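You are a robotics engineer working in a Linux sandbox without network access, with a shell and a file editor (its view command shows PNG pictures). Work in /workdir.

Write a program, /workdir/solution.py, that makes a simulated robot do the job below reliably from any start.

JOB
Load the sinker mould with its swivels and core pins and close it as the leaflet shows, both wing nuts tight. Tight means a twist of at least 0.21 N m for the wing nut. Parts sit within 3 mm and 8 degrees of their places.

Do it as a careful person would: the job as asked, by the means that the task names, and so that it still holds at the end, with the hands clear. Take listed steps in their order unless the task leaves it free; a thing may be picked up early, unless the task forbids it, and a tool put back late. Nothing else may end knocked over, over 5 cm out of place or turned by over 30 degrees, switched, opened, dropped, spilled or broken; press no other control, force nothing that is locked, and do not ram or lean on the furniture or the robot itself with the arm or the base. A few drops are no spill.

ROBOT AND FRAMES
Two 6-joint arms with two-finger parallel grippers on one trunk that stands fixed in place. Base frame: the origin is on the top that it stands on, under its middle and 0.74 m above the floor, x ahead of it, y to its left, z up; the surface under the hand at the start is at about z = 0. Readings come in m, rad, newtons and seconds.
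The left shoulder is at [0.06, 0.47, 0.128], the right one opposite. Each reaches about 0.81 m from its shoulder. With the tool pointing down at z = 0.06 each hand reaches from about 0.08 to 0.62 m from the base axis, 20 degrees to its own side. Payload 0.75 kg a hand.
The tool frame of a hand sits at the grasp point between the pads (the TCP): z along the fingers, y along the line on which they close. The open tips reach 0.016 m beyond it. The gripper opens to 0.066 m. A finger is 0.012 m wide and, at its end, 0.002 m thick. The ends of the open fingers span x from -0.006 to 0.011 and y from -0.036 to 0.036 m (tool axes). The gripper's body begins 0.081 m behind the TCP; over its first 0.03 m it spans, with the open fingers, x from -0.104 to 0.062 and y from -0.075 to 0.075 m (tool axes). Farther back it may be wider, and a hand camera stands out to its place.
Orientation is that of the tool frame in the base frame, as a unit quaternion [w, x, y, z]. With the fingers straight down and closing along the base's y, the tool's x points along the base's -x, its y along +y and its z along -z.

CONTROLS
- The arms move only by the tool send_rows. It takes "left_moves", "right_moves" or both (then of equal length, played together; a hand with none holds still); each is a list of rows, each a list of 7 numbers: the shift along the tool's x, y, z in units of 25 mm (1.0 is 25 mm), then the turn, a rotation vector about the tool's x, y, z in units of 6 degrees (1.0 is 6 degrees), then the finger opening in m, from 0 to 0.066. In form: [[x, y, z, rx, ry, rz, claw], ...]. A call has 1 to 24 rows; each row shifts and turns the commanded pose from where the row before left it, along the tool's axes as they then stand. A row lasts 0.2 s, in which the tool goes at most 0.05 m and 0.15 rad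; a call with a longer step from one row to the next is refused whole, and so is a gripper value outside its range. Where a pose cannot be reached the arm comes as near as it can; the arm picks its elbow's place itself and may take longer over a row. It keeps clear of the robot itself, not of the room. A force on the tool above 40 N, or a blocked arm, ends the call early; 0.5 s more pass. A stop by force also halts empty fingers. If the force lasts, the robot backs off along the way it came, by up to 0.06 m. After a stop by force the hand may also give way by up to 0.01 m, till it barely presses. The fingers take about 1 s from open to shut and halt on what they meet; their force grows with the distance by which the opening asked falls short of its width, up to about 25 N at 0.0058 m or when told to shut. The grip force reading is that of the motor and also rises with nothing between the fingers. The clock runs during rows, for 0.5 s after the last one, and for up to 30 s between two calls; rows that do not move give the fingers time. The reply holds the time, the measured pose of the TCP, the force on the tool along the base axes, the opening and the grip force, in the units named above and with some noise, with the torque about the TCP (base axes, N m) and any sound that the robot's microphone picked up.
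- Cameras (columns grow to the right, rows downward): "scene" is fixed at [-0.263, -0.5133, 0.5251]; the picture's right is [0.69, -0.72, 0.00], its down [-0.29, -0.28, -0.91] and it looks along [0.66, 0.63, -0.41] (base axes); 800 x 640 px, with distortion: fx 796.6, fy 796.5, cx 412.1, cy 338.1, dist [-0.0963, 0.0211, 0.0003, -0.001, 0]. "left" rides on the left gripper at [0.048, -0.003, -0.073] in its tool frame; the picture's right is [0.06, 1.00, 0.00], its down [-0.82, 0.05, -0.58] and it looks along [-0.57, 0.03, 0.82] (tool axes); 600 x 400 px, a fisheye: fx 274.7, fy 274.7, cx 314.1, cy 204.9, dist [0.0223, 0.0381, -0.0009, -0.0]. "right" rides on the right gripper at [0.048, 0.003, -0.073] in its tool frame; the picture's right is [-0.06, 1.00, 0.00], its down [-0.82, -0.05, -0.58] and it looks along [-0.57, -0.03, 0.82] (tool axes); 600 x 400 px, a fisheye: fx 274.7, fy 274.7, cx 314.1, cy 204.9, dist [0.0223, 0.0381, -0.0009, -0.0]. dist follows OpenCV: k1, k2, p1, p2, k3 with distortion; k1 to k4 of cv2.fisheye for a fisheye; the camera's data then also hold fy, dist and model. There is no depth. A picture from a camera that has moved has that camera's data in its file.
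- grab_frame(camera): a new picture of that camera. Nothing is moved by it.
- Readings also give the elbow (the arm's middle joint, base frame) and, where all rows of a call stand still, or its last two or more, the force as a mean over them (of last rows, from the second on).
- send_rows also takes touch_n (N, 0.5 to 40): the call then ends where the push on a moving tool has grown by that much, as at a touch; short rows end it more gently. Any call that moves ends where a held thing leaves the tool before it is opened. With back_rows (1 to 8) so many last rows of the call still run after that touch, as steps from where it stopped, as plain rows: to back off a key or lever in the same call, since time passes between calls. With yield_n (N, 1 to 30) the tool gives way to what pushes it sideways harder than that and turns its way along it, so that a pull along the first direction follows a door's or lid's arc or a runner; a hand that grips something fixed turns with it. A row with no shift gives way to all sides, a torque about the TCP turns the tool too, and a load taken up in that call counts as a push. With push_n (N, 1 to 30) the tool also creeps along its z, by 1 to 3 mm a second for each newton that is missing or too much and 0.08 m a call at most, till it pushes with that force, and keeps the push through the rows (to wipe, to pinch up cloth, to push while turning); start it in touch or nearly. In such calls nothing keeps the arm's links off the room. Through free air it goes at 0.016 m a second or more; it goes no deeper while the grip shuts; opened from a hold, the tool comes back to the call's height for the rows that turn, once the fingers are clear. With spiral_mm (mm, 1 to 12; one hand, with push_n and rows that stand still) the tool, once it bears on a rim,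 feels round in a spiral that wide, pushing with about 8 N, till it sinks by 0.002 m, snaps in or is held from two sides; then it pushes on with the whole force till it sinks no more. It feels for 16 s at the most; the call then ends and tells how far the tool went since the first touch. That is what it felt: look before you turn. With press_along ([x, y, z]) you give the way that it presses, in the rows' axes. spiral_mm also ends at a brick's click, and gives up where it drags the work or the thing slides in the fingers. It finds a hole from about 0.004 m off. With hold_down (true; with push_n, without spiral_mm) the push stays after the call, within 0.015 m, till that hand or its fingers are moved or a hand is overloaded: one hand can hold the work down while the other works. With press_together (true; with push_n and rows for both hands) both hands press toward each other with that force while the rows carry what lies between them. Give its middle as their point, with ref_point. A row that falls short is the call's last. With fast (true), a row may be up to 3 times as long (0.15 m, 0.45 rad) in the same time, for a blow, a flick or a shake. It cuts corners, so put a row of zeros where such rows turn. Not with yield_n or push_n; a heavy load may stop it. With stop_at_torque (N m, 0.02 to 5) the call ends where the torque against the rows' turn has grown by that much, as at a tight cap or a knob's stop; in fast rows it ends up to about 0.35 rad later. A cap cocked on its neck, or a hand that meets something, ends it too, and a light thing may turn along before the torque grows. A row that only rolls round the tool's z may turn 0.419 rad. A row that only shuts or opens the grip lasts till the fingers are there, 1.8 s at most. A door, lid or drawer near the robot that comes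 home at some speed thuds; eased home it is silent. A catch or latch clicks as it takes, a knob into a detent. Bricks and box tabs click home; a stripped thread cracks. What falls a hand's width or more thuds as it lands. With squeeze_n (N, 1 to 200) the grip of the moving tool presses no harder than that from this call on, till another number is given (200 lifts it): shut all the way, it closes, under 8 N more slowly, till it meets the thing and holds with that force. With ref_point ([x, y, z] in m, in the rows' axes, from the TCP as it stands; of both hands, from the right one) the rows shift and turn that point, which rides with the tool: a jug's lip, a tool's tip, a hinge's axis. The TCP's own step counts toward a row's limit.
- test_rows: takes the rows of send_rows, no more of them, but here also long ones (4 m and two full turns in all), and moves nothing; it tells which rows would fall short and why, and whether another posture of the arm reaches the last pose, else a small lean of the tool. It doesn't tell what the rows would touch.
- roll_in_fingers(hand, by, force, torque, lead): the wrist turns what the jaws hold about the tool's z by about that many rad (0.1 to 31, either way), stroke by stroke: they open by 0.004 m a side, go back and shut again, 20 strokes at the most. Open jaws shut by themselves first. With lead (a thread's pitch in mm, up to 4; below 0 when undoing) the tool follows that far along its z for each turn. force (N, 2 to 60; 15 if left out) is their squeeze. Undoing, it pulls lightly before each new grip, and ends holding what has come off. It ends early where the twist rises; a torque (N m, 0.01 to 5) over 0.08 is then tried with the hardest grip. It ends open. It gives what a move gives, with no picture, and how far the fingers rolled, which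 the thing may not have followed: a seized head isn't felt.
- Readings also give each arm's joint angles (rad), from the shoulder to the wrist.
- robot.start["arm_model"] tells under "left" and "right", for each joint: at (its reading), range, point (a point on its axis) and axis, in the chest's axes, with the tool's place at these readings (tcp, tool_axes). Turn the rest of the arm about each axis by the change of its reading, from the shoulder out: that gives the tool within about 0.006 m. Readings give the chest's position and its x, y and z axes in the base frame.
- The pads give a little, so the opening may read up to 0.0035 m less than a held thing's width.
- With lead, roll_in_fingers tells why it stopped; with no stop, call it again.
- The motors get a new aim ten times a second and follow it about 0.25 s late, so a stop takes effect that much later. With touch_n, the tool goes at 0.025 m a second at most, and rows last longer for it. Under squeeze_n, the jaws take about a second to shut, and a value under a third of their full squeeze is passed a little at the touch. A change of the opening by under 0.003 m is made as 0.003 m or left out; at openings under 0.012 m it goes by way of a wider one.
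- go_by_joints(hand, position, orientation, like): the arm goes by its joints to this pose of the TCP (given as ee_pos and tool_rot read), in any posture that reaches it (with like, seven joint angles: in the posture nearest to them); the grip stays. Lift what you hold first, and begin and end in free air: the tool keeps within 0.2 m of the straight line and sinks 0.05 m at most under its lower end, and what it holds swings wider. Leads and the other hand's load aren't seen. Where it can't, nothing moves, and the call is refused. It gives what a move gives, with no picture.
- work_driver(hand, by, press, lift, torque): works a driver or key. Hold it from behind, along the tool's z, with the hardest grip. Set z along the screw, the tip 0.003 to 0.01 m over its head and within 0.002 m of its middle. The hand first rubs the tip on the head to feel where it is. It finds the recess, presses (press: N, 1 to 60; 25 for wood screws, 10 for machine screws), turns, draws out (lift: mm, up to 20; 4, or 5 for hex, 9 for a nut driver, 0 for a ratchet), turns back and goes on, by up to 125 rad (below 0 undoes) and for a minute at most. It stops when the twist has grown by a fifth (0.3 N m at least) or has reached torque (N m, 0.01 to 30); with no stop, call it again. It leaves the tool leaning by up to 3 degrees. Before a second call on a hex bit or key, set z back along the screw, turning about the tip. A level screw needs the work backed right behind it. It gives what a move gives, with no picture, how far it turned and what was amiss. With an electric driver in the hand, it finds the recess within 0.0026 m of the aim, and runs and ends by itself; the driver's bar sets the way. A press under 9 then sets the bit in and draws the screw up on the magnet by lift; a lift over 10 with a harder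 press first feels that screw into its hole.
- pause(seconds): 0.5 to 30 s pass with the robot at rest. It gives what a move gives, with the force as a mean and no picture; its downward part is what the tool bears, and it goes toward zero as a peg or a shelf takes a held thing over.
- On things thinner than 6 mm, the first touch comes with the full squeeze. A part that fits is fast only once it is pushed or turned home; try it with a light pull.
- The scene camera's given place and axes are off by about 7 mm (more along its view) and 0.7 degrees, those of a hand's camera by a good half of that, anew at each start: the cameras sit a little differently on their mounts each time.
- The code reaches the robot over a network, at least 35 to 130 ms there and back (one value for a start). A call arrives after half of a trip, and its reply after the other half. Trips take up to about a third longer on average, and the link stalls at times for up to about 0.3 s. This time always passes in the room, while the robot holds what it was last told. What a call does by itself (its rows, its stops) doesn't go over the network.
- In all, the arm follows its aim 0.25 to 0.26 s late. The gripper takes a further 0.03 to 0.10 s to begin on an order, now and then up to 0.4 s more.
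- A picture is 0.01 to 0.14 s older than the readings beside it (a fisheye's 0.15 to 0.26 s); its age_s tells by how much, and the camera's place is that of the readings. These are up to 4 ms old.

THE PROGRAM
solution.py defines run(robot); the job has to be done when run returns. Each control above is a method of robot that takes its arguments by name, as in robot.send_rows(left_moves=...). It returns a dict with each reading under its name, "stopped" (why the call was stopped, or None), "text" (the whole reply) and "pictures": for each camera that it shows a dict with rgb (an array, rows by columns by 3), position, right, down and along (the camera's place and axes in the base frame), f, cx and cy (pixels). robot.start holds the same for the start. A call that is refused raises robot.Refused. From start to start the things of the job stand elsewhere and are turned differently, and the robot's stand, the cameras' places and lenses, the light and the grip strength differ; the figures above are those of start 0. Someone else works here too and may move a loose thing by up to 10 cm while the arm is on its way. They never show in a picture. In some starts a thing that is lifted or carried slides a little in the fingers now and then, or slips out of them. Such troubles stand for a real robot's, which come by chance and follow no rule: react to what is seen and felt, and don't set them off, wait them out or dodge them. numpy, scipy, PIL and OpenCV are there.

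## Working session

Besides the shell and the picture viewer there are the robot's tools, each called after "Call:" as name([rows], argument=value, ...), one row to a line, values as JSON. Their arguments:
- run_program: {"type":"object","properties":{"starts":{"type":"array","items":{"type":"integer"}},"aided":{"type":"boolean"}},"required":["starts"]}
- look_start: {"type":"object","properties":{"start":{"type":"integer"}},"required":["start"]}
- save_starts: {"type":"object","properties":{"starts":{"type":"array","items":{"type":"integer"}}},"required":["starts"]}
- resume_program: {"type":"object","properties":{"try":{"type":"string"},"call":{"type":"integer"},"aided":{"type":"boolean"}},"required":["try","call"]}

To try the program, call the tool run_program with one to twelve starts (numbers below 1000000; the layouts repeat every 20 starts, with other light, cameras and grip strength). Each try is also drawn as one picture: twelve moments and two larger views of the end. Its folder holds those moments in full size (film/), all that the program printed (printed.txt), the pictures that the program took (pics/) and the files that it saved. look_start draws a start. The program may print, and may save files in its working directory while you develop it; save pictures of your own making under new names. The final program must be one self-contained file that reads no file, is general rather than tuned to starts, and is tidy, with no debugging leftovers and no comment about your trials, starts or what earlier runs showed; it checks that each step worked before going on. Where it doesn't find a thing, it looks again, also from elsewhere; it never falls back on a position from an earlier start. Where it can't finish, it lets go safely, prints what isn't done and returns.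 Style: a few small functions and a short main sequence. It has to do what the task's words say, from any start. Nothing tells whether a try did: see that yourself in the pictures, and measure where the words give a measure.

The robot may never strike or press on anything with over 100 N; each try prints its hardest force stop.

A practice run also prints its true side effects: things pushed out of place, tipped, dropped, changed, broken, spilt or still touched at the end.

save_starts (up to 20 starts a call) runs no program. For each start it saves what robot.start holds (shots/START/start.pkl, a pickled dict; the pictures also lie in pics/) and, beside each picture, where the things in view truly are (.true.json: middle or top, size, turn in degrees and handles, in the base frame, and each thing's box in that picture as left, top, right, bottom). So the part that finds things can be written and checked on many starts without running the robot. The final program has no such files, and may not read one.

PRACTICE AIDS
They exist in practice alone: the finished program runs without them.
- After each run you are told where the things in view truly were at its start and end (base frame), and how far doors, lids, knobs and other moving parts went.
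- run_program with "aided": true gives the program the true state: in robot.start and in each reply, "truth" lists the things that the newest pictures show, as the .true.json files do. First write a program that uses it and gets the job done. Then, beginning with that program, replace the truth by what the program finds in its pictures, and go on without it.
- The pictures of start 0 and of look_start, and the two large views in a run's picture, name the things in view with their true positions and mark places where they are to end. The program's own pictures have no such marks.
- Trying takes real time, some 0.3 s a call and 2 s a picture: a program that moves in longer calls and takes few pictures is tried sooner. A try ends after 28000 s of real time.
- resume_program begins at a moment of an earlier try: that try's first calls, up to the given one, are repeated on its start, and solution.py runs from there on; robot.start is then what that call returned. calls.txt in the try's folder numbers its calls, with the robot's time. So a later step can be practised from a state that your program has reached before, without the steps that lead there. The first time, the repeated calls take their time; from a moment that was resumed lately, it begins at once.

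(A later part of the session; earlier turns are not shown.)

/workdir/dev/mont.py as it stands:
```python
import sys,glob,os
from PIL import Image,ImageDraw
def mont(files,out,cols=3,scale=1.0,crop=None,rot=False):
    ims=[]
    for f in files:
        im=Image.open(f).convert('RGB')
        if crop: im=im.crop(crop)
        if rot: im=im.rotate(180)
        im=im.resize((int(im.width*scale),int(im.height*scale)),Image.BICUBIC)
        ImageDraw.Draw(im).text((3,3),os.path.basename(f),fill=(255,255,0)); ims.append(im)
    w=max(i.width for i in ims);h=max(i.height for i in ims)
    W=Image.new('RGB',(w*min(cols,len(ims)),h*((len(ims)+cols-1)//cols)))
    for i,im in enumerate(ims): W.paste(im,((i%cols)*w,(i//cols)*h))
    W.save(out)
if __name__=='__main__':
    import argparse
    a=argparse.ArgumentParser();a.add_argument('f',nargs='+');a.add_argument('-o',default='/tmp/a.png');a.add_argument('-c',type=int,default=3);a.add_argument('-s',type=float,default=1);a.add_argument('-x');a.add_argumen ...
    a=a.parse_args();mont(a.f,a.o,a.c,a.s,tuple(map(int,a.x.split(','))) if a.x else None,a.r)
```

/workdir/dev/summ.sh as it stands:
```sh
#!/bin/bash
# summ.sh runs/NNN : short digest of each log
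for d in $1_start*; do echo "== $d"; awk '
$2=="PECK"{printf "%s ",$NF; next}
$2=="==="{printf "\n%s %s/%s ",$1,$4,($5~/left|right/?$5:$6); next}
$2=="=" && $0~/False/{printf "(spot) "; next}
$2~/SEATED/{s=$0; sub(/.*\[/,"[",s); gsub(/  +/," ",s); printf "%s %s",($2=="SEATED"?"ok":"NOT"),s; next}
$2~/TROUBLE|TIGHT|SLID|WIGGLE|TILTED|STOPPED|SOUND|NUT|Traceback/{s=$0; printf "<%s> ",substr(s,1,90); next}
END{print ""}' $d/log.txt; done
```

Call:
run_program(starts=[66,67,68,70,72,74,78,79])

```text
start 66: the program ran to its end; ended at 644 s after 361 calls; force stops 0; side effects: none; picture: runs/036_start66/film.png
truly, at the start (base frame, m): locating dowel middle [0.445, 0.34, 0.035], turned -90.0 degrees; locating dowel middle [0.445, 0.3, 0.035], turned -90.0 degrees; barrel swivel middle [0.275, 0.265, 0.03], turned -90.0 degrees; barrel swivel middle [0.275, 0.22, 0.03], turned -90.0 degrees; barrel swivel middle [0.275, 0.175, 0.03], turned -90.0 degrees; core pin middle [0.289, -0.155, 0.031], turned -90.0 degrees; core pin middle [0.289, -0.2, 0.031], turned -90.0 degrees; core pin middle [0.289, -0.245, 0.031], turned -90.0 degrees; upper mould half middle [0.37, 0.265, 0.047], turned -90.0 degrees; sprue plate middle [0.455, -0.245, 0.03], turned -90.0 degrees; spacer collar middle [0.316, 0.001, 0.023], turned 21.0 degrees; spacer collar middle [0.506, 0.036, 0.023], turned 89.0 degrees; wing nut middle [0.425, -0.385, 0.01], turned 44.0 degrees; wing nut middle [0.325, -0.296, 0.023], turned 148.0 degrees; lower mould half middle [0.393, 0.01, 0.049], turned -90.0 degrees; mould project board middle [0.36, 0.01, 0.017], turned -90.0 degrees
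truly, at the end (base frame, m): locating dowel middle [0.445, 0.34, 0.035], turned -90.0 degrees; locating dowel middle [0.445, 0.3, 0.035], turned -90.0 degrees; barrel swivel middle [0.275, 0.265, 0.03], turned -90.0 degrees; barrel swivel middle [0.275, 0.22, 0.03], turned -90.0 degrees; barrel swivel middle [0.275, 0.175, 0.03], turned -90.0 degrees; core pin middle [0.289, -0.155, 0.031], turned -90.0 degrees; core pin middle [0.289, -0.2, 0.031], turned -90.0 degrees; core pin middle [0.289, -0.245, 0.031], turned -90.0 degrees; upper mould half middle [0.37, 0.265, 0.047], turned -90.0 degrees; sprue plate middle [0.455, -0.245, 0.03], turned -90.0 degrees; spacer collar middle [0.316, 0.001, 0.023], turned 21.0 degrees; spacer collar middle [0.472, 0.11, 0.023], turned 80.0 degrees; wing nut middle [0.402, 0.108, 0.083], turned 180.0 degrees; wing nut middle [0.402, -0.088, 0.083], turned 180.0 degrees; lower mould half middle [0.393, 0.01, 0.049], turned -90.0 degrees; mould project board middle [0.36, 0.01, 0.017], turned -90.0 degrees
calls 361 time 947 cpu 196

start 67: the program ran to its end; ended at 415 s after 278 calls; force stops 0; side effects: none; picture: runs/036_start67/film.png
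truly, at the start (base frame, m): locating dowel middle [0.445, 0.34, 0.035], turned -90.0 degrees; locating dowel middle [0.445, 0.3, 0.035], turned -90.0 degrees; barrel swivel middle [0.275, 0.265, 0.03], turned -90.0 degrees; barrel swivel middle [0.275, 0.22, 0.03], turned -90.0 degrees; barrel swivel middle [0.275, 0.175, 0.03], turned -90.0 degrees; core pin middle [0.289, -0.155, 0.031], turned -90.0 degrees; core pin middle [0.289, -0.2, 0.031], turned -90.0 degrees; core pin middle [0.289, -0.245, 0.031], turned -90.0 degrees; upper mould half middle [0.37, 0.265, 0.047], turned -90.0 degrees; sprue plate middle [0.455, -0.245, 0.03], turned -90.0 degrees; spacer collar middle [0.325, -0.095, 0.023], turned -178.0 degrees; spacer collar middle [0.495, -0.182, 0.023], turned 104.0 degrees; wing nut middle [0.556, -0.347, 0.006], turned 24.0 degrees; wing nut middle [0.402, -0.273, 0.023], turned 132.0 degrees; lower mould half middle [0.393, 0.01, 0.049], turned -90.0 degrees; mould project board middle [0.36, 0.01, 0.017], turned -90.0 degrees
truly, at the end (base frame, m): locating dowel middle [0.445, 0.34, 0.035], turned -90.0 degrees; locating dowel middle [0.445, 0.3, 0.035], turned -90.0 degrees; barrel swivel middle [0.275, 0.265, 0.03], turned -90.0 degrees; barrel swivel middle [0.275, 0.22, 0.03], turned -90.0 degrees; barrel swivel middle [0.275, 0.175, 0.03], turned -90.0 degrees; core pin middle [0.289, -0.155, 0.031], turned -90.0 degrees; core pin middle [0.289, -0.2, 0.031], turned -90.0 degrees; core pin middle [0.289, -0.245, 0.031], turned -90.0 degrees; upper mould half middle [0.37, 0.265, 0.047], turned -90.0 degrees; sprue plate middle [0.455, -0.245, 0.03], turned -90.0 degrees; spacer collar middle [0.325, -0.095, 0.023], turned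 -178.0 degrees; spacer collar middle [0.495, -0.182, 0.023], turned 104.0 degrees; wing nut middle [0.402, 0.108, 0.083], turned 0.0 degrees; wing nut middle [0.402, -0.088, 0.083], turned -180.0 degrees; lower mould half middle [0.393, 0.01, 0.049], turned -90.0 degrees; mould project board middle [0.36, 0.01, 0.017], turned -90.0 degrees
calls 278 time 529 cpu 77

start 68: the program ran to its end; ended at 423 s after 277 calls; force stops 0; side effects: none; picture: runs/036_start68/film.png
truly, at the start (base frame, m): locating dowel middle [0.445, 0.34, 0.035], turned -90.0 degrees; locating dowel middle [0.445, 0.3, 0.035], turned -90.0 degrees; barrel swivel middle [0.275, 0.265, 0.03], turned -90.0 degrees; barrel swivel middle [0.275, 0.22, 0.03], turned -90.0 degrees; barrel swivel middle [0.275, 0.175, 0.03], turned -90.0 degrees; core pin middle [0.289, -0.155, 0.031], turned -90.0 degrees; core pin middle [0.289, -0.2, 0.031], turned -90.0 degrees; core pin middle [0.289, -0.245, 0.031], turned -90.0 degrees; upper mould half middle [0.37, 0.265, 0.047], turned -90.0 degrees; sprue plate middle [0.455, -0.245, 0.03], turned -90.0 degrees; spacer collar middle [0.388, -0.13, 0.023], turned 66.0 degrees; spacer collar middle [0.363, -0.19, 0.023], turned 50.0 degrees; wing nut middle [0.5, -0.346, 0.023], turned 111.0 degrees; wing nut middle [0.348, -0.367, 0.023], turned -11.0 degrees; lower mould half middle [0.393, 0.01, 0.049], turned -90.0 degrees; mould project board middle [0.36, 0.01, 0.017], turned -90.0 degrees
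truly, at the end (base frame, m): locating dowel middle [0.445, 0.34, 0.035], turned -90.0 degrees; locating dowel middle [0.445, 0.3, 0.035], turned -90.0 degrees; barrel swivel middle [0.275, 0.265, 0.03], turned -90.0 degrees; barrel swivel middle [0.275, 0.22, 0.03], turned -90.0 degrees; barrel swivel middle [0.275, 0.175, 0.03], turned -90.0 degrees; core pin middle [0.289, -0.155, 0.031], turned -90.0 degrees; core pin middle [0.289, -0.2, 0.031], turned -90.0 degrees; core pin middle [0.289, -0.245, 0.031], turned -90.0 degrees; upper mould half middle [0.37, 0.265, 0.047], turned -90.0 degrees; sprue plate middle [0.455, -0.245, 0.03], turned -90.0 degrees; spacer collar middle [0.388, -0.13, 0.023], turned 66.0 degrees; spacer collar middle [0.363, -0.19, 0.023], turned 50.0 degrees; wing nut middle [0.402, 0.108, 0.083], turned 0.0 degrees; wing nut middle [0.402, -0.088, 0.083], turned -180.0 degrees; lower mould half middle [0.393, 0.01, 0.049], turned -90.0 degrees; mould project board middle [0.36, 0.01, 0.017], turned -90.0 degrees
calls 277 time 527 cpu 78

start 70: the program ran to its end; ended at 570 s after 362 calls; force stops 0; side effects: none; picture: runs/036_start70/film.png
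truly, at the start (base frame, m): locating dowel middle [0.445, 0.34, 0.035], turned -90.0 degrees; locating dowel middle [0.445, 0.3, 0.035], turned -90.0 degrees; barrel swivel middle [0.275, 0.265, 0.03], turned -90.0 degrees; barrel swivel middle [0.275, 0.22, 0.03], turned -90.0 degrees; barrel swivel middle [0.275, 0.175, 0.03], turned -90.0 degrees; core pin middle [0.289, -0.155, 0.031], turned -90.0 degrees; core pin middle [0.289, -0.2, 0.031], turned -90.0 degrees; core pin middle [0.289, -0.245, 0.031], turned -90.0 degrees; upper mould half middle [0.37, 0.265, 0.047], turned -90.0 degrees; sprue plate middle [0.455, -0.245, 0.03], turned -90.0 degrees; spacer collar middle [0.495, 0.011, 0.023], turned 146.0 degrees; spacer collar middle [0.489, -0.129, 0.023], turned 90.0 degrees; wing nut middle [0.334, -0.29, 0.023], turned -99.0 degrees; wing nut middle [0.268, -0.422, 0.006], turned -78.0 degrees; lower mould half middle [0.393, 0.01, 0.049], turned -90.0 degrees; mould project board middle [0.36, 0.01, 0.017], turned -90.0 degrees
truly, at the end (base frame, m): locating dowel middle [0.445, 0.34, 0.035], turned -90.0 degrees; locating dowel middle [0.445, 0.3, 0.035], turned -90.0 degrees; barrel swivel middle [0.275, 0.265, 0.03], turned -90.0 degrees; barrel swivel middle [0.275, 0.22, 0.03], turned -90.0 degrees; barrel swivel middle [0.275, 0.175, 0.03], turned -90.0 degrees; core pin middle [0.289, -0.155, 0.031], turned -90.0 degrees; core pin middle [0.289, -0.2, 0.031], turned -90.0 degrees; core pin middle [0.289, -0.245, 0.031], turned -90.0 degrees; upper mould half middle [0.37, 0.265, 0.047], turned -90.0 degrees; sprue plate middle [0.455, -0.245, 0.03], turned -90.0 degrees; spacer collar middle [0.495, 0.011, 0.023], turned 146.0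 degrees; spacer collar middle [0.489, -0.129, 0.023], turned 90.0 degrees; wing nut middle [0.402, -0.088, 0.083], turned -180.0 degrees; wing nut middle [0.402, 0.108, 0.083], turned 0.0 degrees; lower mould half middle [0.393, 0.01, 0.049], turned -90.0 degrees; mould project board middle [0.36, 0.01, 0.017], turned -90.0 degrees
calls 362 time 662 cpu 99

start 72: the program ran to its end; ended at 774 s after 244 calls; force stops 0; side effects: club tee was pushed out of place; picture: runs/036_start72/film.png
truly, at the start (base frame, m): locating dowel middle [0.445, 0.34, 0.035], turned -90.0 degrees; locating dowel middle [0.445, 0.3, 0.035], turned -90.0 degrees; barrel swivel middle [0.275, 0.265, 0.03], turned -90.0 degrees; barrel swivel middle [0.275, 0.22, 0.03], turned -90.0 degrees; barrel swivel middle [0.275, 0.175, 0.03], turned -90.0 degrees; core pin middle [0.289, -0.155, 0.031], turned -90.0 degrees; core pin middle [0.289, -0.2, 0.031], turned -90.0 degrees; core pin middle [0.289, -0.245, 0.031], turned -90.0 degrees; upper mould half middle [0.37, 0.265, 0.047], turned -90.0 degrees; sprue plate middle [0.455, -0.245, 0.03], turned -90.0 degrees; spacer collar middle [0.352, -0.149, 0.023], turned -117.0 degrees; spacer collar middle [0.415, -0.147, 0.023], turned -13.0 degrees; wing nut middle [0.519, -0.323, 0.012], turned -27.0 degrees; wing nut middle [0.333, -0.334, 0.023], turned -76.0 degrees; lower mould half middle [0.393, 0.01, 0.049], turned -90.0 degrees; mould project board middle [0.36, 0.01, 0.017], turned -90.0 degrees
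truly, at the end (base frame, m): locating dowel middle [0.445, 0.34, 0.035], turned -90.0 degrees; locating dowel middle [0.445, 0.3, 0.035], turned -90.0 degrees; barrel swivel middle [0.275, 0.265, 0.03], turned -90.0 degrees; barrel swivel middle [0.275, 0.22, 0.03], turned -90.0 degrees; barrel swivel middle [0.275, 0.175, 0.03], turned -90.0 degrees; core pin middle [0.289, -0.155, 0.031], turned -90.0 degrees; core pin middle [0.289, -0.2, 0.031], turned -90.0 degrees; upper mould half middle [0.37, 0.265, 0.047], turned -90.0 degrees; sprue plate middle [0.455, -0.245, 0.03], turned -90.0 degrees; spacer collar middle [0.352, -0.149, 0.023], turned -117.0 degrees; wing nut middle [0.519, -0.323, 0.012], turned -27.0 degrees; wing nut middle [0.333, -0.334, 0.023], turned -76.0 degrees; blue fishing t-shirt middle [0.463, -0.485, 0.027], its own corners (two of the hem, then the upper outer ends) [[0.501, -0.415, 0.002], [0.463, -0.486, 0.001], [0.328, -0.512, 0.001], [0.535, -0.469, 0.001]], the middle of its top edge [0.372, -0.594, 0.002], 20% lying open; mould leaflet middle [0.636, -0.011, 0.133], turned -89.0 degrees; lower mould half middle [0.393, 0.01, 0.049], turned -90.0 degrees; mould project board middle [0.36, 0.01, 0.017], turned -90.0 degrees
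~^^^^^^^^^^^^^^^^^^^^^
  File "solution.py", line 1783, in g
    r=f(*a,**k); after(r,*a,**k); return r
  File "solution.py", line 1421, in search
    raise Failure(f"a {next(part for part in parts if part.pose is None).kind.name} is not to be seen")
<run_path>.Failure: a wing nut is not to be seen

calls 244 time 2213 cpu 443

start 74: the program ran to its end; ended at 368 s after 236 calls; force stops 0; side effects: none; picture: runs/036_start74/film.png
truly, at the start (base frame, m): locating dowel middle [0.445, 0.34, 0.035], turned -90.0 degrees; locating dowel middle [0.445, 0.3, 0.035], turned -90.0 degrees; barrel swivel middle [0.275, 0.265, 0.03], turned -90.0 degrees; barrel swivel middle [0.275, 0.22, 0.03], turned -90.0 degrees; barrel swivel middle [0.275, 0.175, 0.03], turned -90.0 degrees; core pin middle [0.289, -0.155, 0.031], turned -90.0 degrees; core pin middle [0.289, -0.2, 0.031], turned -90.0 degrees; core pin middle [0.289, -0.245, 0.031], turned -90.0 degrees; upper mould half middle [0.37, 0.265, 0.047], turned -90.0 degrees; sprue plate middle [0.455, -0.245, 0.03], turned -90.0 degrees; spacer collar middle [0.482, -0.031, 0.023], turned 137.0 degrees; spacer collar middle [0.412, -0.159, 0.023], turned -26.0 degrees; wing nut middle [0.36, -0.231, 0.023], turned -73.0 degrees; wing nut middle [0.301, -0.361, 0.023], turned -39.0 degrees; lower mould half middle [0.393, 0.01, 0.049], turned -90.0 degrees; mould project board middle [0.36, 0.01, 0.017], turned -90.0 degrees
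truly, at the end (base frame, m): locating dowel middle [0.445, 0.34, 0.035], turned -90.0 degrees; locating dowel middle [0.445, 0.3, 0.035], turned -90.0 degrees; barrel swivel middle [0.275, 0.265, 0.03], turned -90.0 degrees; barrel swivel middle [0.275, 0.22, 0.03], turned -90.0 degrees; barrel swivel middle [0.275, 0.175, 0.03], turned -90.0 degrees; core pin middle [0.289, -0.155, 0.031], turned -90.0 degrees; core pin middle [0.289, -0.2, 0.031], turned -90.0 degrees; core pin middle [0.289, -0.245, 0.031], turned -90.0 degrees; upper mould half middle [0.37, 0.265, 0.047], turned -90.0 degrees; sprue plate middle [0.455, -0.245, 0.03], turned -90.0 degrees; spacer collar middle [0.482, -0.031, 0.023], turned 137.0 degrees; spacer collar middle [0.412, -0.159, 0.023], turned -26.0 degrees; wing nut middle [0.402, -0.088, 0.083], turned -180.0 degrees; wing nut middle [0.402, 0.108, 0.083], turned 1.0 degrees; lower mould half middle [0.393, 0.01, 0.049], turned -90.0 degrees; mould project board middle [0.36, 0.01, 0.017], turned -90.0 degrees
calls 236 time 455 cpu 67

start 78: the program did not end by itself; ended at 89 s after 53 calls; force stops 0; side effects: none; picture: runs/036_start78/film.png
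truly, at the start (base frame, m): locating dowel middle [0.445, 0.44, 0.035], turned -90.0 degrees; locating dowel middle [0.445, 0.4, 0.035], turned -90.0 degrees; barrel swivel middle [0.275, 0.365, 0.03], turned -90.0 degrees; barrel swivel middle [0.275, 0.32, 0.03], turned -90.0 degrees; barrel swivel middle [0.275, 0.275, 0.03], turned -90.0 degrees; core pin middle [0.289, -0.055, 0.031], turned -90.0 degrees; core pin middle [0.289, -0.1, 0.031], turned -90.0 degrees; core pin middle [0.289, -0.145, 0.031], turned -90.0 degrees; upper mould half middle [0.37, 0.365, 0.047], turned -90.0 degrees; sprue plate middle [0.455, -0.145, 0.03], turned -90.0 degrees; spacer collar middle [0.316, 0.098, 0.023], turned 50.0 degrees; spacer collar middle [0.469, 0.01, 0.023], turned -101.0 degrees; wing nut middle [0.55, -0.174, 0.009], turned 80.0 degrees; wing nut middle [0.344, -0.213, 0.023], turned 111.0 degrees; lower mould half middle [0.393, 0.11, 0.049], turned -90.0 degrees; mould project board middle [0.36, 0.11, 0.017], turned -90.0 degrees
truly, at the end (base frame, m): locating dowel middle [0.445, 0.44, 0.035], turned -90.0 degrees; locating dowel middle [0.445, 0.4, 0.035], turned -90.0 degrees; barrel swivel middle [0.275, 0.365, 0.03], turned -90.0 degrees; barrel swivel middle [0.275, 0.32, 0.03], turned -90.0 degrees; barrel swivel middle [0.275, 0.275, 0.03], turned -90.0 degrees; core pin middle [0.289, -0.055, 0.031], turned -90.0 degrees; core pin middle [0.289, -0.1, 0.031], turned -90.0 degrees; core pin middle [0.289, -0.145, 0.031], turned -90.0 degrees; upper mould half middle [0.37, 0.365, 0.047], turned -90.0 degrees; sprue plate middle [0.455, -0.145, 0.03], turned -90.0 degrees; spacer collar middle [0.316, 0.098, 0.023], turned 50.0 degrees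; spacer collar middle [0.469, 0.01, 0.023], turned -101.0 degrees; wing nut middle [0.55, -0.174, 0.009], turned 80.0 degrees; wing nut middle [0.344, -0.213, 0.023], turned 111.0 degrees; mould project board middle [0.36, 0.11, 0.017], turned -90.0 degrees; lower mould half middle [0.393, 0.11, 0.049], turned -90.0 degrees

start 79: the program ran to its end; ended at 389 s after 250 calls; force stops 0; side effects: none; picture: runs/036_start79/film.png
truly, at the start (base frame, m): locating dowel middle [0.445, 0.34, 0.035], turned -90.0 degrees; locating dowel middle [0.445, 0.3, 0.035], turned -90.0 degrees; barrel swivel middle [0.275, 0.265, 0.03], turned -90.0 degrees; barrel swivel middle [0.275, 0.22, 0.03], turned -90.0 degrees; barrel swivel middle [0.275, 0.175, 0.03], turned -90.0 degrees; core pin middle [0.289, -0.155, 0.031], turned -90.0 degrees; core pin middle [0.289, -0.2, 0.031], turned -90.0 degrees; core pin middle [0.289, -0.245, 0.031], turned -90.0 degrees; upper mould half middle [0.37, 0.265, 0.047], turned -90.0 degrees; sprue plate middle [0.455, -0.245, 0.03], turned -90.0 degrees; spacer collar middle [0.461, -0.037, 0.023], turned -85.0 degrees; spacer collar middle [0.492, -0.176, 0.023], turned -153.0 degrees; wing nut middle [0.306, -0.322, 0.023], turned 83.0 degrees; wing nut middle [0.526, -0.277, 0.006], turned 127.0 degrees; lower mould half middle [0.393, 0.01, 0.049], turned -90.0 degrees; mould project board middle [0.36, 0.01, 0.017], turned -90.0 degrees
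truly, at the end (base frame, m): locating dowel middle [0.445, 0.34, 0.035], turned -90.0 degrees; locating dowel middle [0.445, 0.3, 0.035], turned -90.0 degrees; barrel swivel middle [0.275, 0.265, 0.03], turned -90.0 degrees; barrel swivel middle [0.275, 0.22, 0.03], turned -90.0 degrees; barrel swivel middle [0.275, 0.175, 0.03], turned -90.0 degrees; core pin middle [0.289, -0.155, 0.031], turned -90.0 degrees; core pin middle [0.289, -0.2, 0.031], turned -90.0 degrees; core pin middle [0.289, -0.245, 0.031], turned -90.0 degrees; upper mould half middle [0.37, 0.265, 0.047], turned -90.0 degrees; sprue plate middle [0.455, -0.245, 0.03], turned -90.0 degrees; spacer collar middle [0.461, -0.037, 0.023], turned -85.0 degrees; spacer collar middle [0.492, -0.176, 0.023], turned -153.0 degrees; wing nut middle [0.402, 0.108, 0.083], turned 0.0 degrees; wing nut middle [0.402, -0.088, 0.083], turned 0.0 degrees; lower mould half middle [0.393, 0.01, 0.049], turned -90.0 degrees; mould project board middle [0.36, 0.01, 0.017], turned -90.0 degrees
calls 250 time 512 cpu 66
```

```bash
cd /workdir; bash dev/summ.sh runs/036 | cut -c1-420; tail -5 runs/036_start78/log.txt | cut -c1-200; cat runs/036_start78/printed.txt | tail -5; tail -3 runs/036_start78/calls.txt | cut -c1-200; free -m; grep -h LEAFLET runs/036*/log.txt | cut -c1-80
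```

```text
== runs/036_start66

122 wing/right < 139 SLID? 1> < 141 SLID? 2> (spot) < 143 SLID? 1> -0.7 
158 wing/right (spot) 0.6 
189 wing/right (spot) 0.2 
219 wing/right (spot) 0.3 
253 wing/left 0.9 ok [-0.15 0.22 0.69] 1.5 deg< 291 NUTDONE> 
291 wing/right (spot) -1.1 
324 wing/right 0.7 ok [ 0.06 0.04 -0.47] 1.2 deg< 361 NUTDONE> 
== runs/036_start67

63 wing/right (spot) <  87 SLID? 1> <  91 SLID? 1> 1.1 
108 wing/left (spot) 0.0 
141 wing/left (spot) 0.7 
174 wing/left 0.9 ok [ 0.11 0.11 -0.03] 1.1 deg< 209 NUTDONE> 
209 wing/right (spot) -0.4 
242 wing/right 0.7 ok [ 0.06 -0.05 0.15] 0.6 deg< 278 NUTDONE> 
== runs/036_start68

63 wing/right (spot) 0.5 
99 wing/left 0.5 ok [0.2 0.08 0.31] 1.2 deg< 135 NUTDONE> 
135 wing/right < 150 TROUBLE the wing nut is not where it was> 
164 wing/right (spot) 0.7 
201 wing/right (spot) 0.4 
233 wing/right 0.2 ok [-0.01 -0.07 -0.15] 0.5 deg< 277 NUTDONE> 
== runs/036_start70

63 wing/right <  69 TROUBLE the wing nut is not where it was> 
84 wing/right (spot) -0.5 
117 wing/left < 124 TROUBLE the wing nut is not where it was> 
138 wing/left (spot) -0.6 
170 wing/left (spot) 0.3 
200 wing/left (spot) 0.7 
231 wing/left 0.3 ok [-0.01 -0.04 0.4 ] 1.6 deg< 279 NUTDONE> 
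279 wing/right (spot) 0.2 
320 wing/right 0.3 ok [ 0.07 -0.15 0.33] 1.2 deg< 362 NUTDONE> 
== runs/036_start72

63 wing/right <  69 TROUBLE the wing nut is not where it was> < 244 Traceback (most recent call last):> 
== runs/036_start74

63 wing/right (spot) 0.1 
93 wing/left (spot) 0.6 
126 wing/left 0.2 ok [0.08 0.08 0.31] 1.7 deg< 161 NUTDONE> 
161 wing/right (spot) 0.5 
195 wing/right 1.5 ok [ 0.04 0.09 -0.33] 0.5 deg< 236 NUTDONE> 
== runs/036_start78

== runs/036_start79

63 wing/right (spot) 0.2 
92 wing/left < 113 SLID? 1> 2.2 ok [0.34 0.07 0.36] 0.7 deg< 133 NUTDONE> 
133 wing/right < 150 SLID? 1> < 152 SLID? 2> (spot) < 156 SLID? 1> 2.0 
175 wing/right < 194 SLID? 1> (spot) -0.1 
213 wing/right 1.0 ok [-0.08 -0.19 0.03] 0.5 deg< 250 NUTDONE> 
  51  recog collar [113. -97.  24.] 2 13 0.81 [ 109.2 -100.    22.2] tilt 2
  51  recog wing nut [113. -97.  24.] 2 84 0.26 [ 109.4 -101.8   18.1] tilt 4
  51   refit 0.85 d [-0.07 0.02 -0.21 | 0.7 -0.2 -0.0] at [ 109.09 -100.02   22.29] tilt 0.7 0.2
  51  recog collar [-46. -14.  24.] 2 13 0.92 [-44.1 -12.1  22. ] tilt 3
  53 look left 0.80 tip [-58.9 -33.3  80.4] corr [-0.89  0.11 -0.56] open 65.9
51 83.8 s grab_frame
52 88.8 s send_rows
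53 88.9 s grab_frame
               total        used        free      shared  buff/cache   available
Mem:            3984         292        3747          13         136        3691
Swap:              0           0           0
 122 LEAFLET [array([  7.15, -66.27,   3.34])]
  63 LEAFLET [array([  2.19, -10.84,  -2.39])]
  63 LEAFLET [array([-1.78, -3.79,  2.16])]
  63 LEAFLET [array([1.09, 6.11, 3.99])]
  63 LEAFLET [array([  6.87, -26.66,   3.82])]
  63 LEAFLET [array([ -0.45, -48.49,  -1.11])]
  63 LEAFLET [array([-4.98, -8.8 ,  2.36])]
```

```bash
cd /workdir && for s in 66 67 68 70 79; do echo "-- $s"; awk '$2=="==="{printf "\n%s %s w%s t%s ",$1,$6,$8,$10} $2=="=" {printf "-> pt%s t%s ",$(NF-9>0?0:0)~/x/?"":gensub(/.*part tilt ([0-9]+) .*/,"\\1",1),gensub(/.* tilt ([0-9]+) q.*/,"\\1",1)} $2=="grip"&&$3=="(0,)"{printf "g%s ",$5} $2=="recog"&&$3=="wing"&&$1>62{s=gensub(/.*\] [0-9] [0-9]+ (0\.[0-9]+) .*tilt ([0-9]+)/,"\\1@\\2",1); if(s+0>0.5) printf "%s ",s} $2=="TROUBLE"{printf "TROUBLE "}' runs/036_start$s/log.txt; echo; done; awk '$1>=55 && $1<=90' runs/036_start72/log.txt | cut -c1-140 | grep -v collar | head -50
```

```text
-- 66
0.68@100 0.71@62 
122 right w9 t30 g8.5 -> pt118 t29 0.76@98 
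158 right w9 t15 g8.5 -> pt118 t27 0.85@101 
189 right w9 t8 g8.5 -> pt118 t29 0.82@114 
219 right w31 t24 g30.0 -> pt31 t63 0.75@0 
253 left w31 t0 g30.2 -> pt0 t1 
291 right w31 t26 g30.2 -> pt31 t65 0.72@2 
324 right w31 t1 g30.2 -> pt0 t1 
-- 67
0.81@100 
63 right w9 t15 g8.6 -> pt118 t28 0.77@101 
108 left w9 t8 g8.6 -> pt118 t29 0.84@117 
141 left w31 t25 g29.9 -> pt31 t64 0.75@1 
174 left w31 t1 g30.2 -> pt0 t0 
209 right w31 t26 g29.9 -> pt31 t64 0.66@4 
242 right w31 t1 g30.2 -> pt0 t1 
-- 68
0.73@120 
63 right w31 t27 g30.0 -> pt31 t62 0.73@2 
99 left w31 t1 g30.2 -> pt0 t0 
135 right w15 t0 g8.4 TROUBLE 0.75@98 0.73@98 
164 right w9 t11 g8.4 -> pt118 t30 0.77@120 
201 right w31 t26 g30.0 -> pt31 t64 0.66@4 
233 right w31 t1 g30.2 -> pt0 t2 
-- 70
0.79@113 
63 right w31 t20 TROUBLE 0.51@90 0.79@96 0.67@97 
84 right w9 t27 g8.5 -> pt118 t32 0.82@101 
117 left w9 t9 TROUBLE 0.80@97 0.67@96 
138 left w9 t16 g9.2 -> pt118 t27 0.67@100 
170 left w9 t16 g9.0 -> pt118 t28 0.80@115 
200 left w31 t24 g30.1 -> pt31 t64 0.68@1 
231 left w31 t1 g30.1 -> pt0 t0 
279 right w31 t24 g30.1 -> pt31 t62 0.71@4 
320 right w31 t1 g30.1 -> pt0 t1 
-- 79
0.74@119 
63 right w31 t26 g30.2 -> pt31 t63 0.70@1 
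92 left w31 t1 g30.2 -> pt0 t1 
133 right w9 t13 g8.5 -> pt118 t38 0.82@116 
175 right w31 t26 g30.0 -> pt31 t61 0.71@1 
213 right w31 t1 g30.2 -> pt0 t1 
  55 look right 0.81 tip [ -21.6 -142.    75.4] corr [ 0.47  0.04 -0.85] open 66.0
  55  recog wing nut [  -8. -158.   24.] 2 84 0.24 [  -6.6 -160.7   16.4] tilt 1
  55   scan [-1.00 0.00 0.00 | 0.0 0.0 0.0]
  55   refit 0.82 d [0.26 -0.15 -0.71 | -0.1 -0.4 -0.0] at [  -7.86 -158.41   21.79] tilt 0.5 0.4
  55  recog wing nut [ -23. -345.   24.] 2 84 0.79 [ -20.4 -342.7   28.8] tilt 119
  57 look right 0.78 tip [ -24.8 -369.1   73.1] corr [ 0.17 -0.04  0.23] open 66.0
  59 look right 0.74 tip [ -29.2 -325.1   73.1] corr [-0.2  -0.25  0.03] open 66.0
  59  recog wing nut [ -23. -345.   24.] 2 84 0.84 [ -20.  -342.6   27.1] tilt 116
  59   refit 0.81 d [-0.04 0.03 -0.18 | 0.2 0.6 -0.0] at [ -20.02 -342.6    27.32] tilt 117.4 -0.3
  59  recog wing nut [ 100. -418.    6.] 2 84 0.42 [ 111.3 -414.8    9.5] tilt 123
  59  recog wing nut [ 160. -335.    5.] 2 84 0.35 [ 154.4 -328.3   17.1] tilt 3
  59  recog wing nut [ -36. -329.   24.] 2 84 0.43 [ -17.3 -341.4   25.2] tilt 96
  59  recog wing nut [ -30. -359.   24.] 2 84 0.80 [ -20.1 -342.8   28. ] tilt 118
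  61 look right 0.83 tip [ -31.1 -382.8   71.9] corr [ 0.14  0.31 -0.24] open 66.0
  63 look right 0.78 tip [ -33.9 -337.4   73.5] corr [-0.07 -0.45  0.19] open 66.0
  63  recog wing nut [ -30. -359.   24.] 2 84 0.86 [ -19.8 -342.7   27.2] tilt 118
  63   scan [-4.00 -4.00 -0.00 | 0.0 0.0 -4.7]
  63   refit 0.16 d [0.30 0.78 -0.05 | 0.1 -0.5 0.2] at [ -23.49 -345.9    27.15] tilt 118.2 -0.6
  63 STATE found
  63 LEAFLET [array([  6.87, -26.66,   3.82])]
  63 === plan wing nut right w 31 tilt 25 q [ 0.6 -0.2  1.  -0.5  0.4 -2.3]
  66 look right 0.70 tip [ -45.2 -311.3   75.8] corr [ 0.68 -0.58  0.19] open 40.0
  66   scan [4.00 2.00 -0.00 | 0.0 0.0 0.0]
  66   refit 0.51 d [-0.22 0.95 0.02 | -0.4 0.2 3.1] at [ -19.71 -342.95   27.17] tilt 117.9 -0.3
  67     glide z 58.8 miss [-0.33 -0.68 -0.03] rot [ 0.   0.1 -0.2] push 3.0 
  68     glide z 43.8 miss [0.56 0.29 0.79] rot [-0.   0.2  0. ] push 4.6 
  69 look right 0.70 tip [ -29.3 -345.1   44.4] corr [ 0.28 -0.05 -0.22] open 40.0
  69   scan [-4.00 -4.00 -0.00 | 0.0 -0.0 -4.7]
  69   refit 0.09 d [-0.74 0.28 -0.05 | 0.1 0.1 1.1] at [ -24.45 -346.68   27.12] tilt 117.9 -0.5
  69 TROUBLE the wing nut is not where it was
  70     grip (48.0,) -> 48.0 force 0.1
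  71     glide z 72.9 miss [-0.84 -0.56 -1.24] rot [-0.3  0.4 -0.1] push -5.6 
  74 look right 0.78 tip [ -37.4 -372.3   72.2] corr [-0.87  0.86  0.01] open 66.0
  76 look right 0.74 tip [ -36.1 -327.5   72.9] corr [-0.03  0.22  0.29] open 66.0
  76   scan [4.00 4.00 -0.00 | -0.0 0.0 4.7]
  76   refit 0.46 d [0.56 -0.17 0.02 | -0.0 0.0 0.4] at [ -19.89 -342.85   27.14] tilt 117.8 -0.4
  78 look right 0.94 tip [ -58.4 -362.4  143. ] corr [-0.65 -0.74  0.61] open 66.0
  80 look right 0.86 tip [   8.3 -302.1  153. ] corr [ 0.07  1.04 -0.11] open 66.0
  80  recog wing nut [  99. -421.    5.] 1 84 0.37 [ 103.8 -424.     6.3] tilt 91
  80  recog wing nut [  79. -418.    5.] 1 84 0.44 [  84.  -411.9    4.9] tilt 86
  80  recog wing nut [  41. -100.   79.] 1 84 0.46 [  28.5 -111.2   88. ] tilt 116
  80  recog wing nut [  21. -110.   30.] 1 84 0.47 [  30.2 -104.3   82.5] tilt 120
  80  recog wing nut [ 56. -74.  44.] 1 84 0.53 [ 51.2 -61.1  45.8] tilt 102
  82 look right 0.82 tip [  59.  -105.6  100.3] corr [ 1.05 -0.9   0.42] open 66.0
  84 look right 0.80 tip [ 32.7 -60.6 100.8] corr [-0.08 -0.1   0.28] open 66.0
  84  recog wing nut [ 56. -74.  44.] 2 84 0.29 [ 51.  -71.4  36.1] tilt 4
  84  recog wing nut [-143. -375.   23.] 1 84 0.21 [-137.9 -377.    26.7] tilt 109
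  84  recog wing nut [ -37. -173.   31.] 1 84 0.39 [ -33.9 -179.3   39.5] tilt 96
  84  recog wing nut [ 141. -374.   24.] 1 84 0.25 [ 128.  -377.8   25.5] tilt 107
  84  recog wing nut [ 22. -78.  44.] 1 84 0.40 [ 17.3 -66.9  44.3] tilt 92
```

```bash
cd /workdir/runs/036_start72 && python3 ../../dev/mont.py o0056.jpg o0058.jpg o0061.jpg o0063.jpg o0066.jpg o0069.jpg o0073.jpg o0075.jpg -x 300,60,900,560 -c 4 -s 0.6 2>&1 | tail -1; ls o00[5-7]*
```

```text
FileNotFoundError: [Errno 2] No such file or directory: 'o0056.jpg'
o0051.jpg
o0053.jpg
o0055.jpg
o0057.jpg
o0059.jpg
o0061.jpg
o0063.jpg
o0066.jpg
o0069.jpg
o0074.jpg
o0076.jpg
o0078.jpg
```

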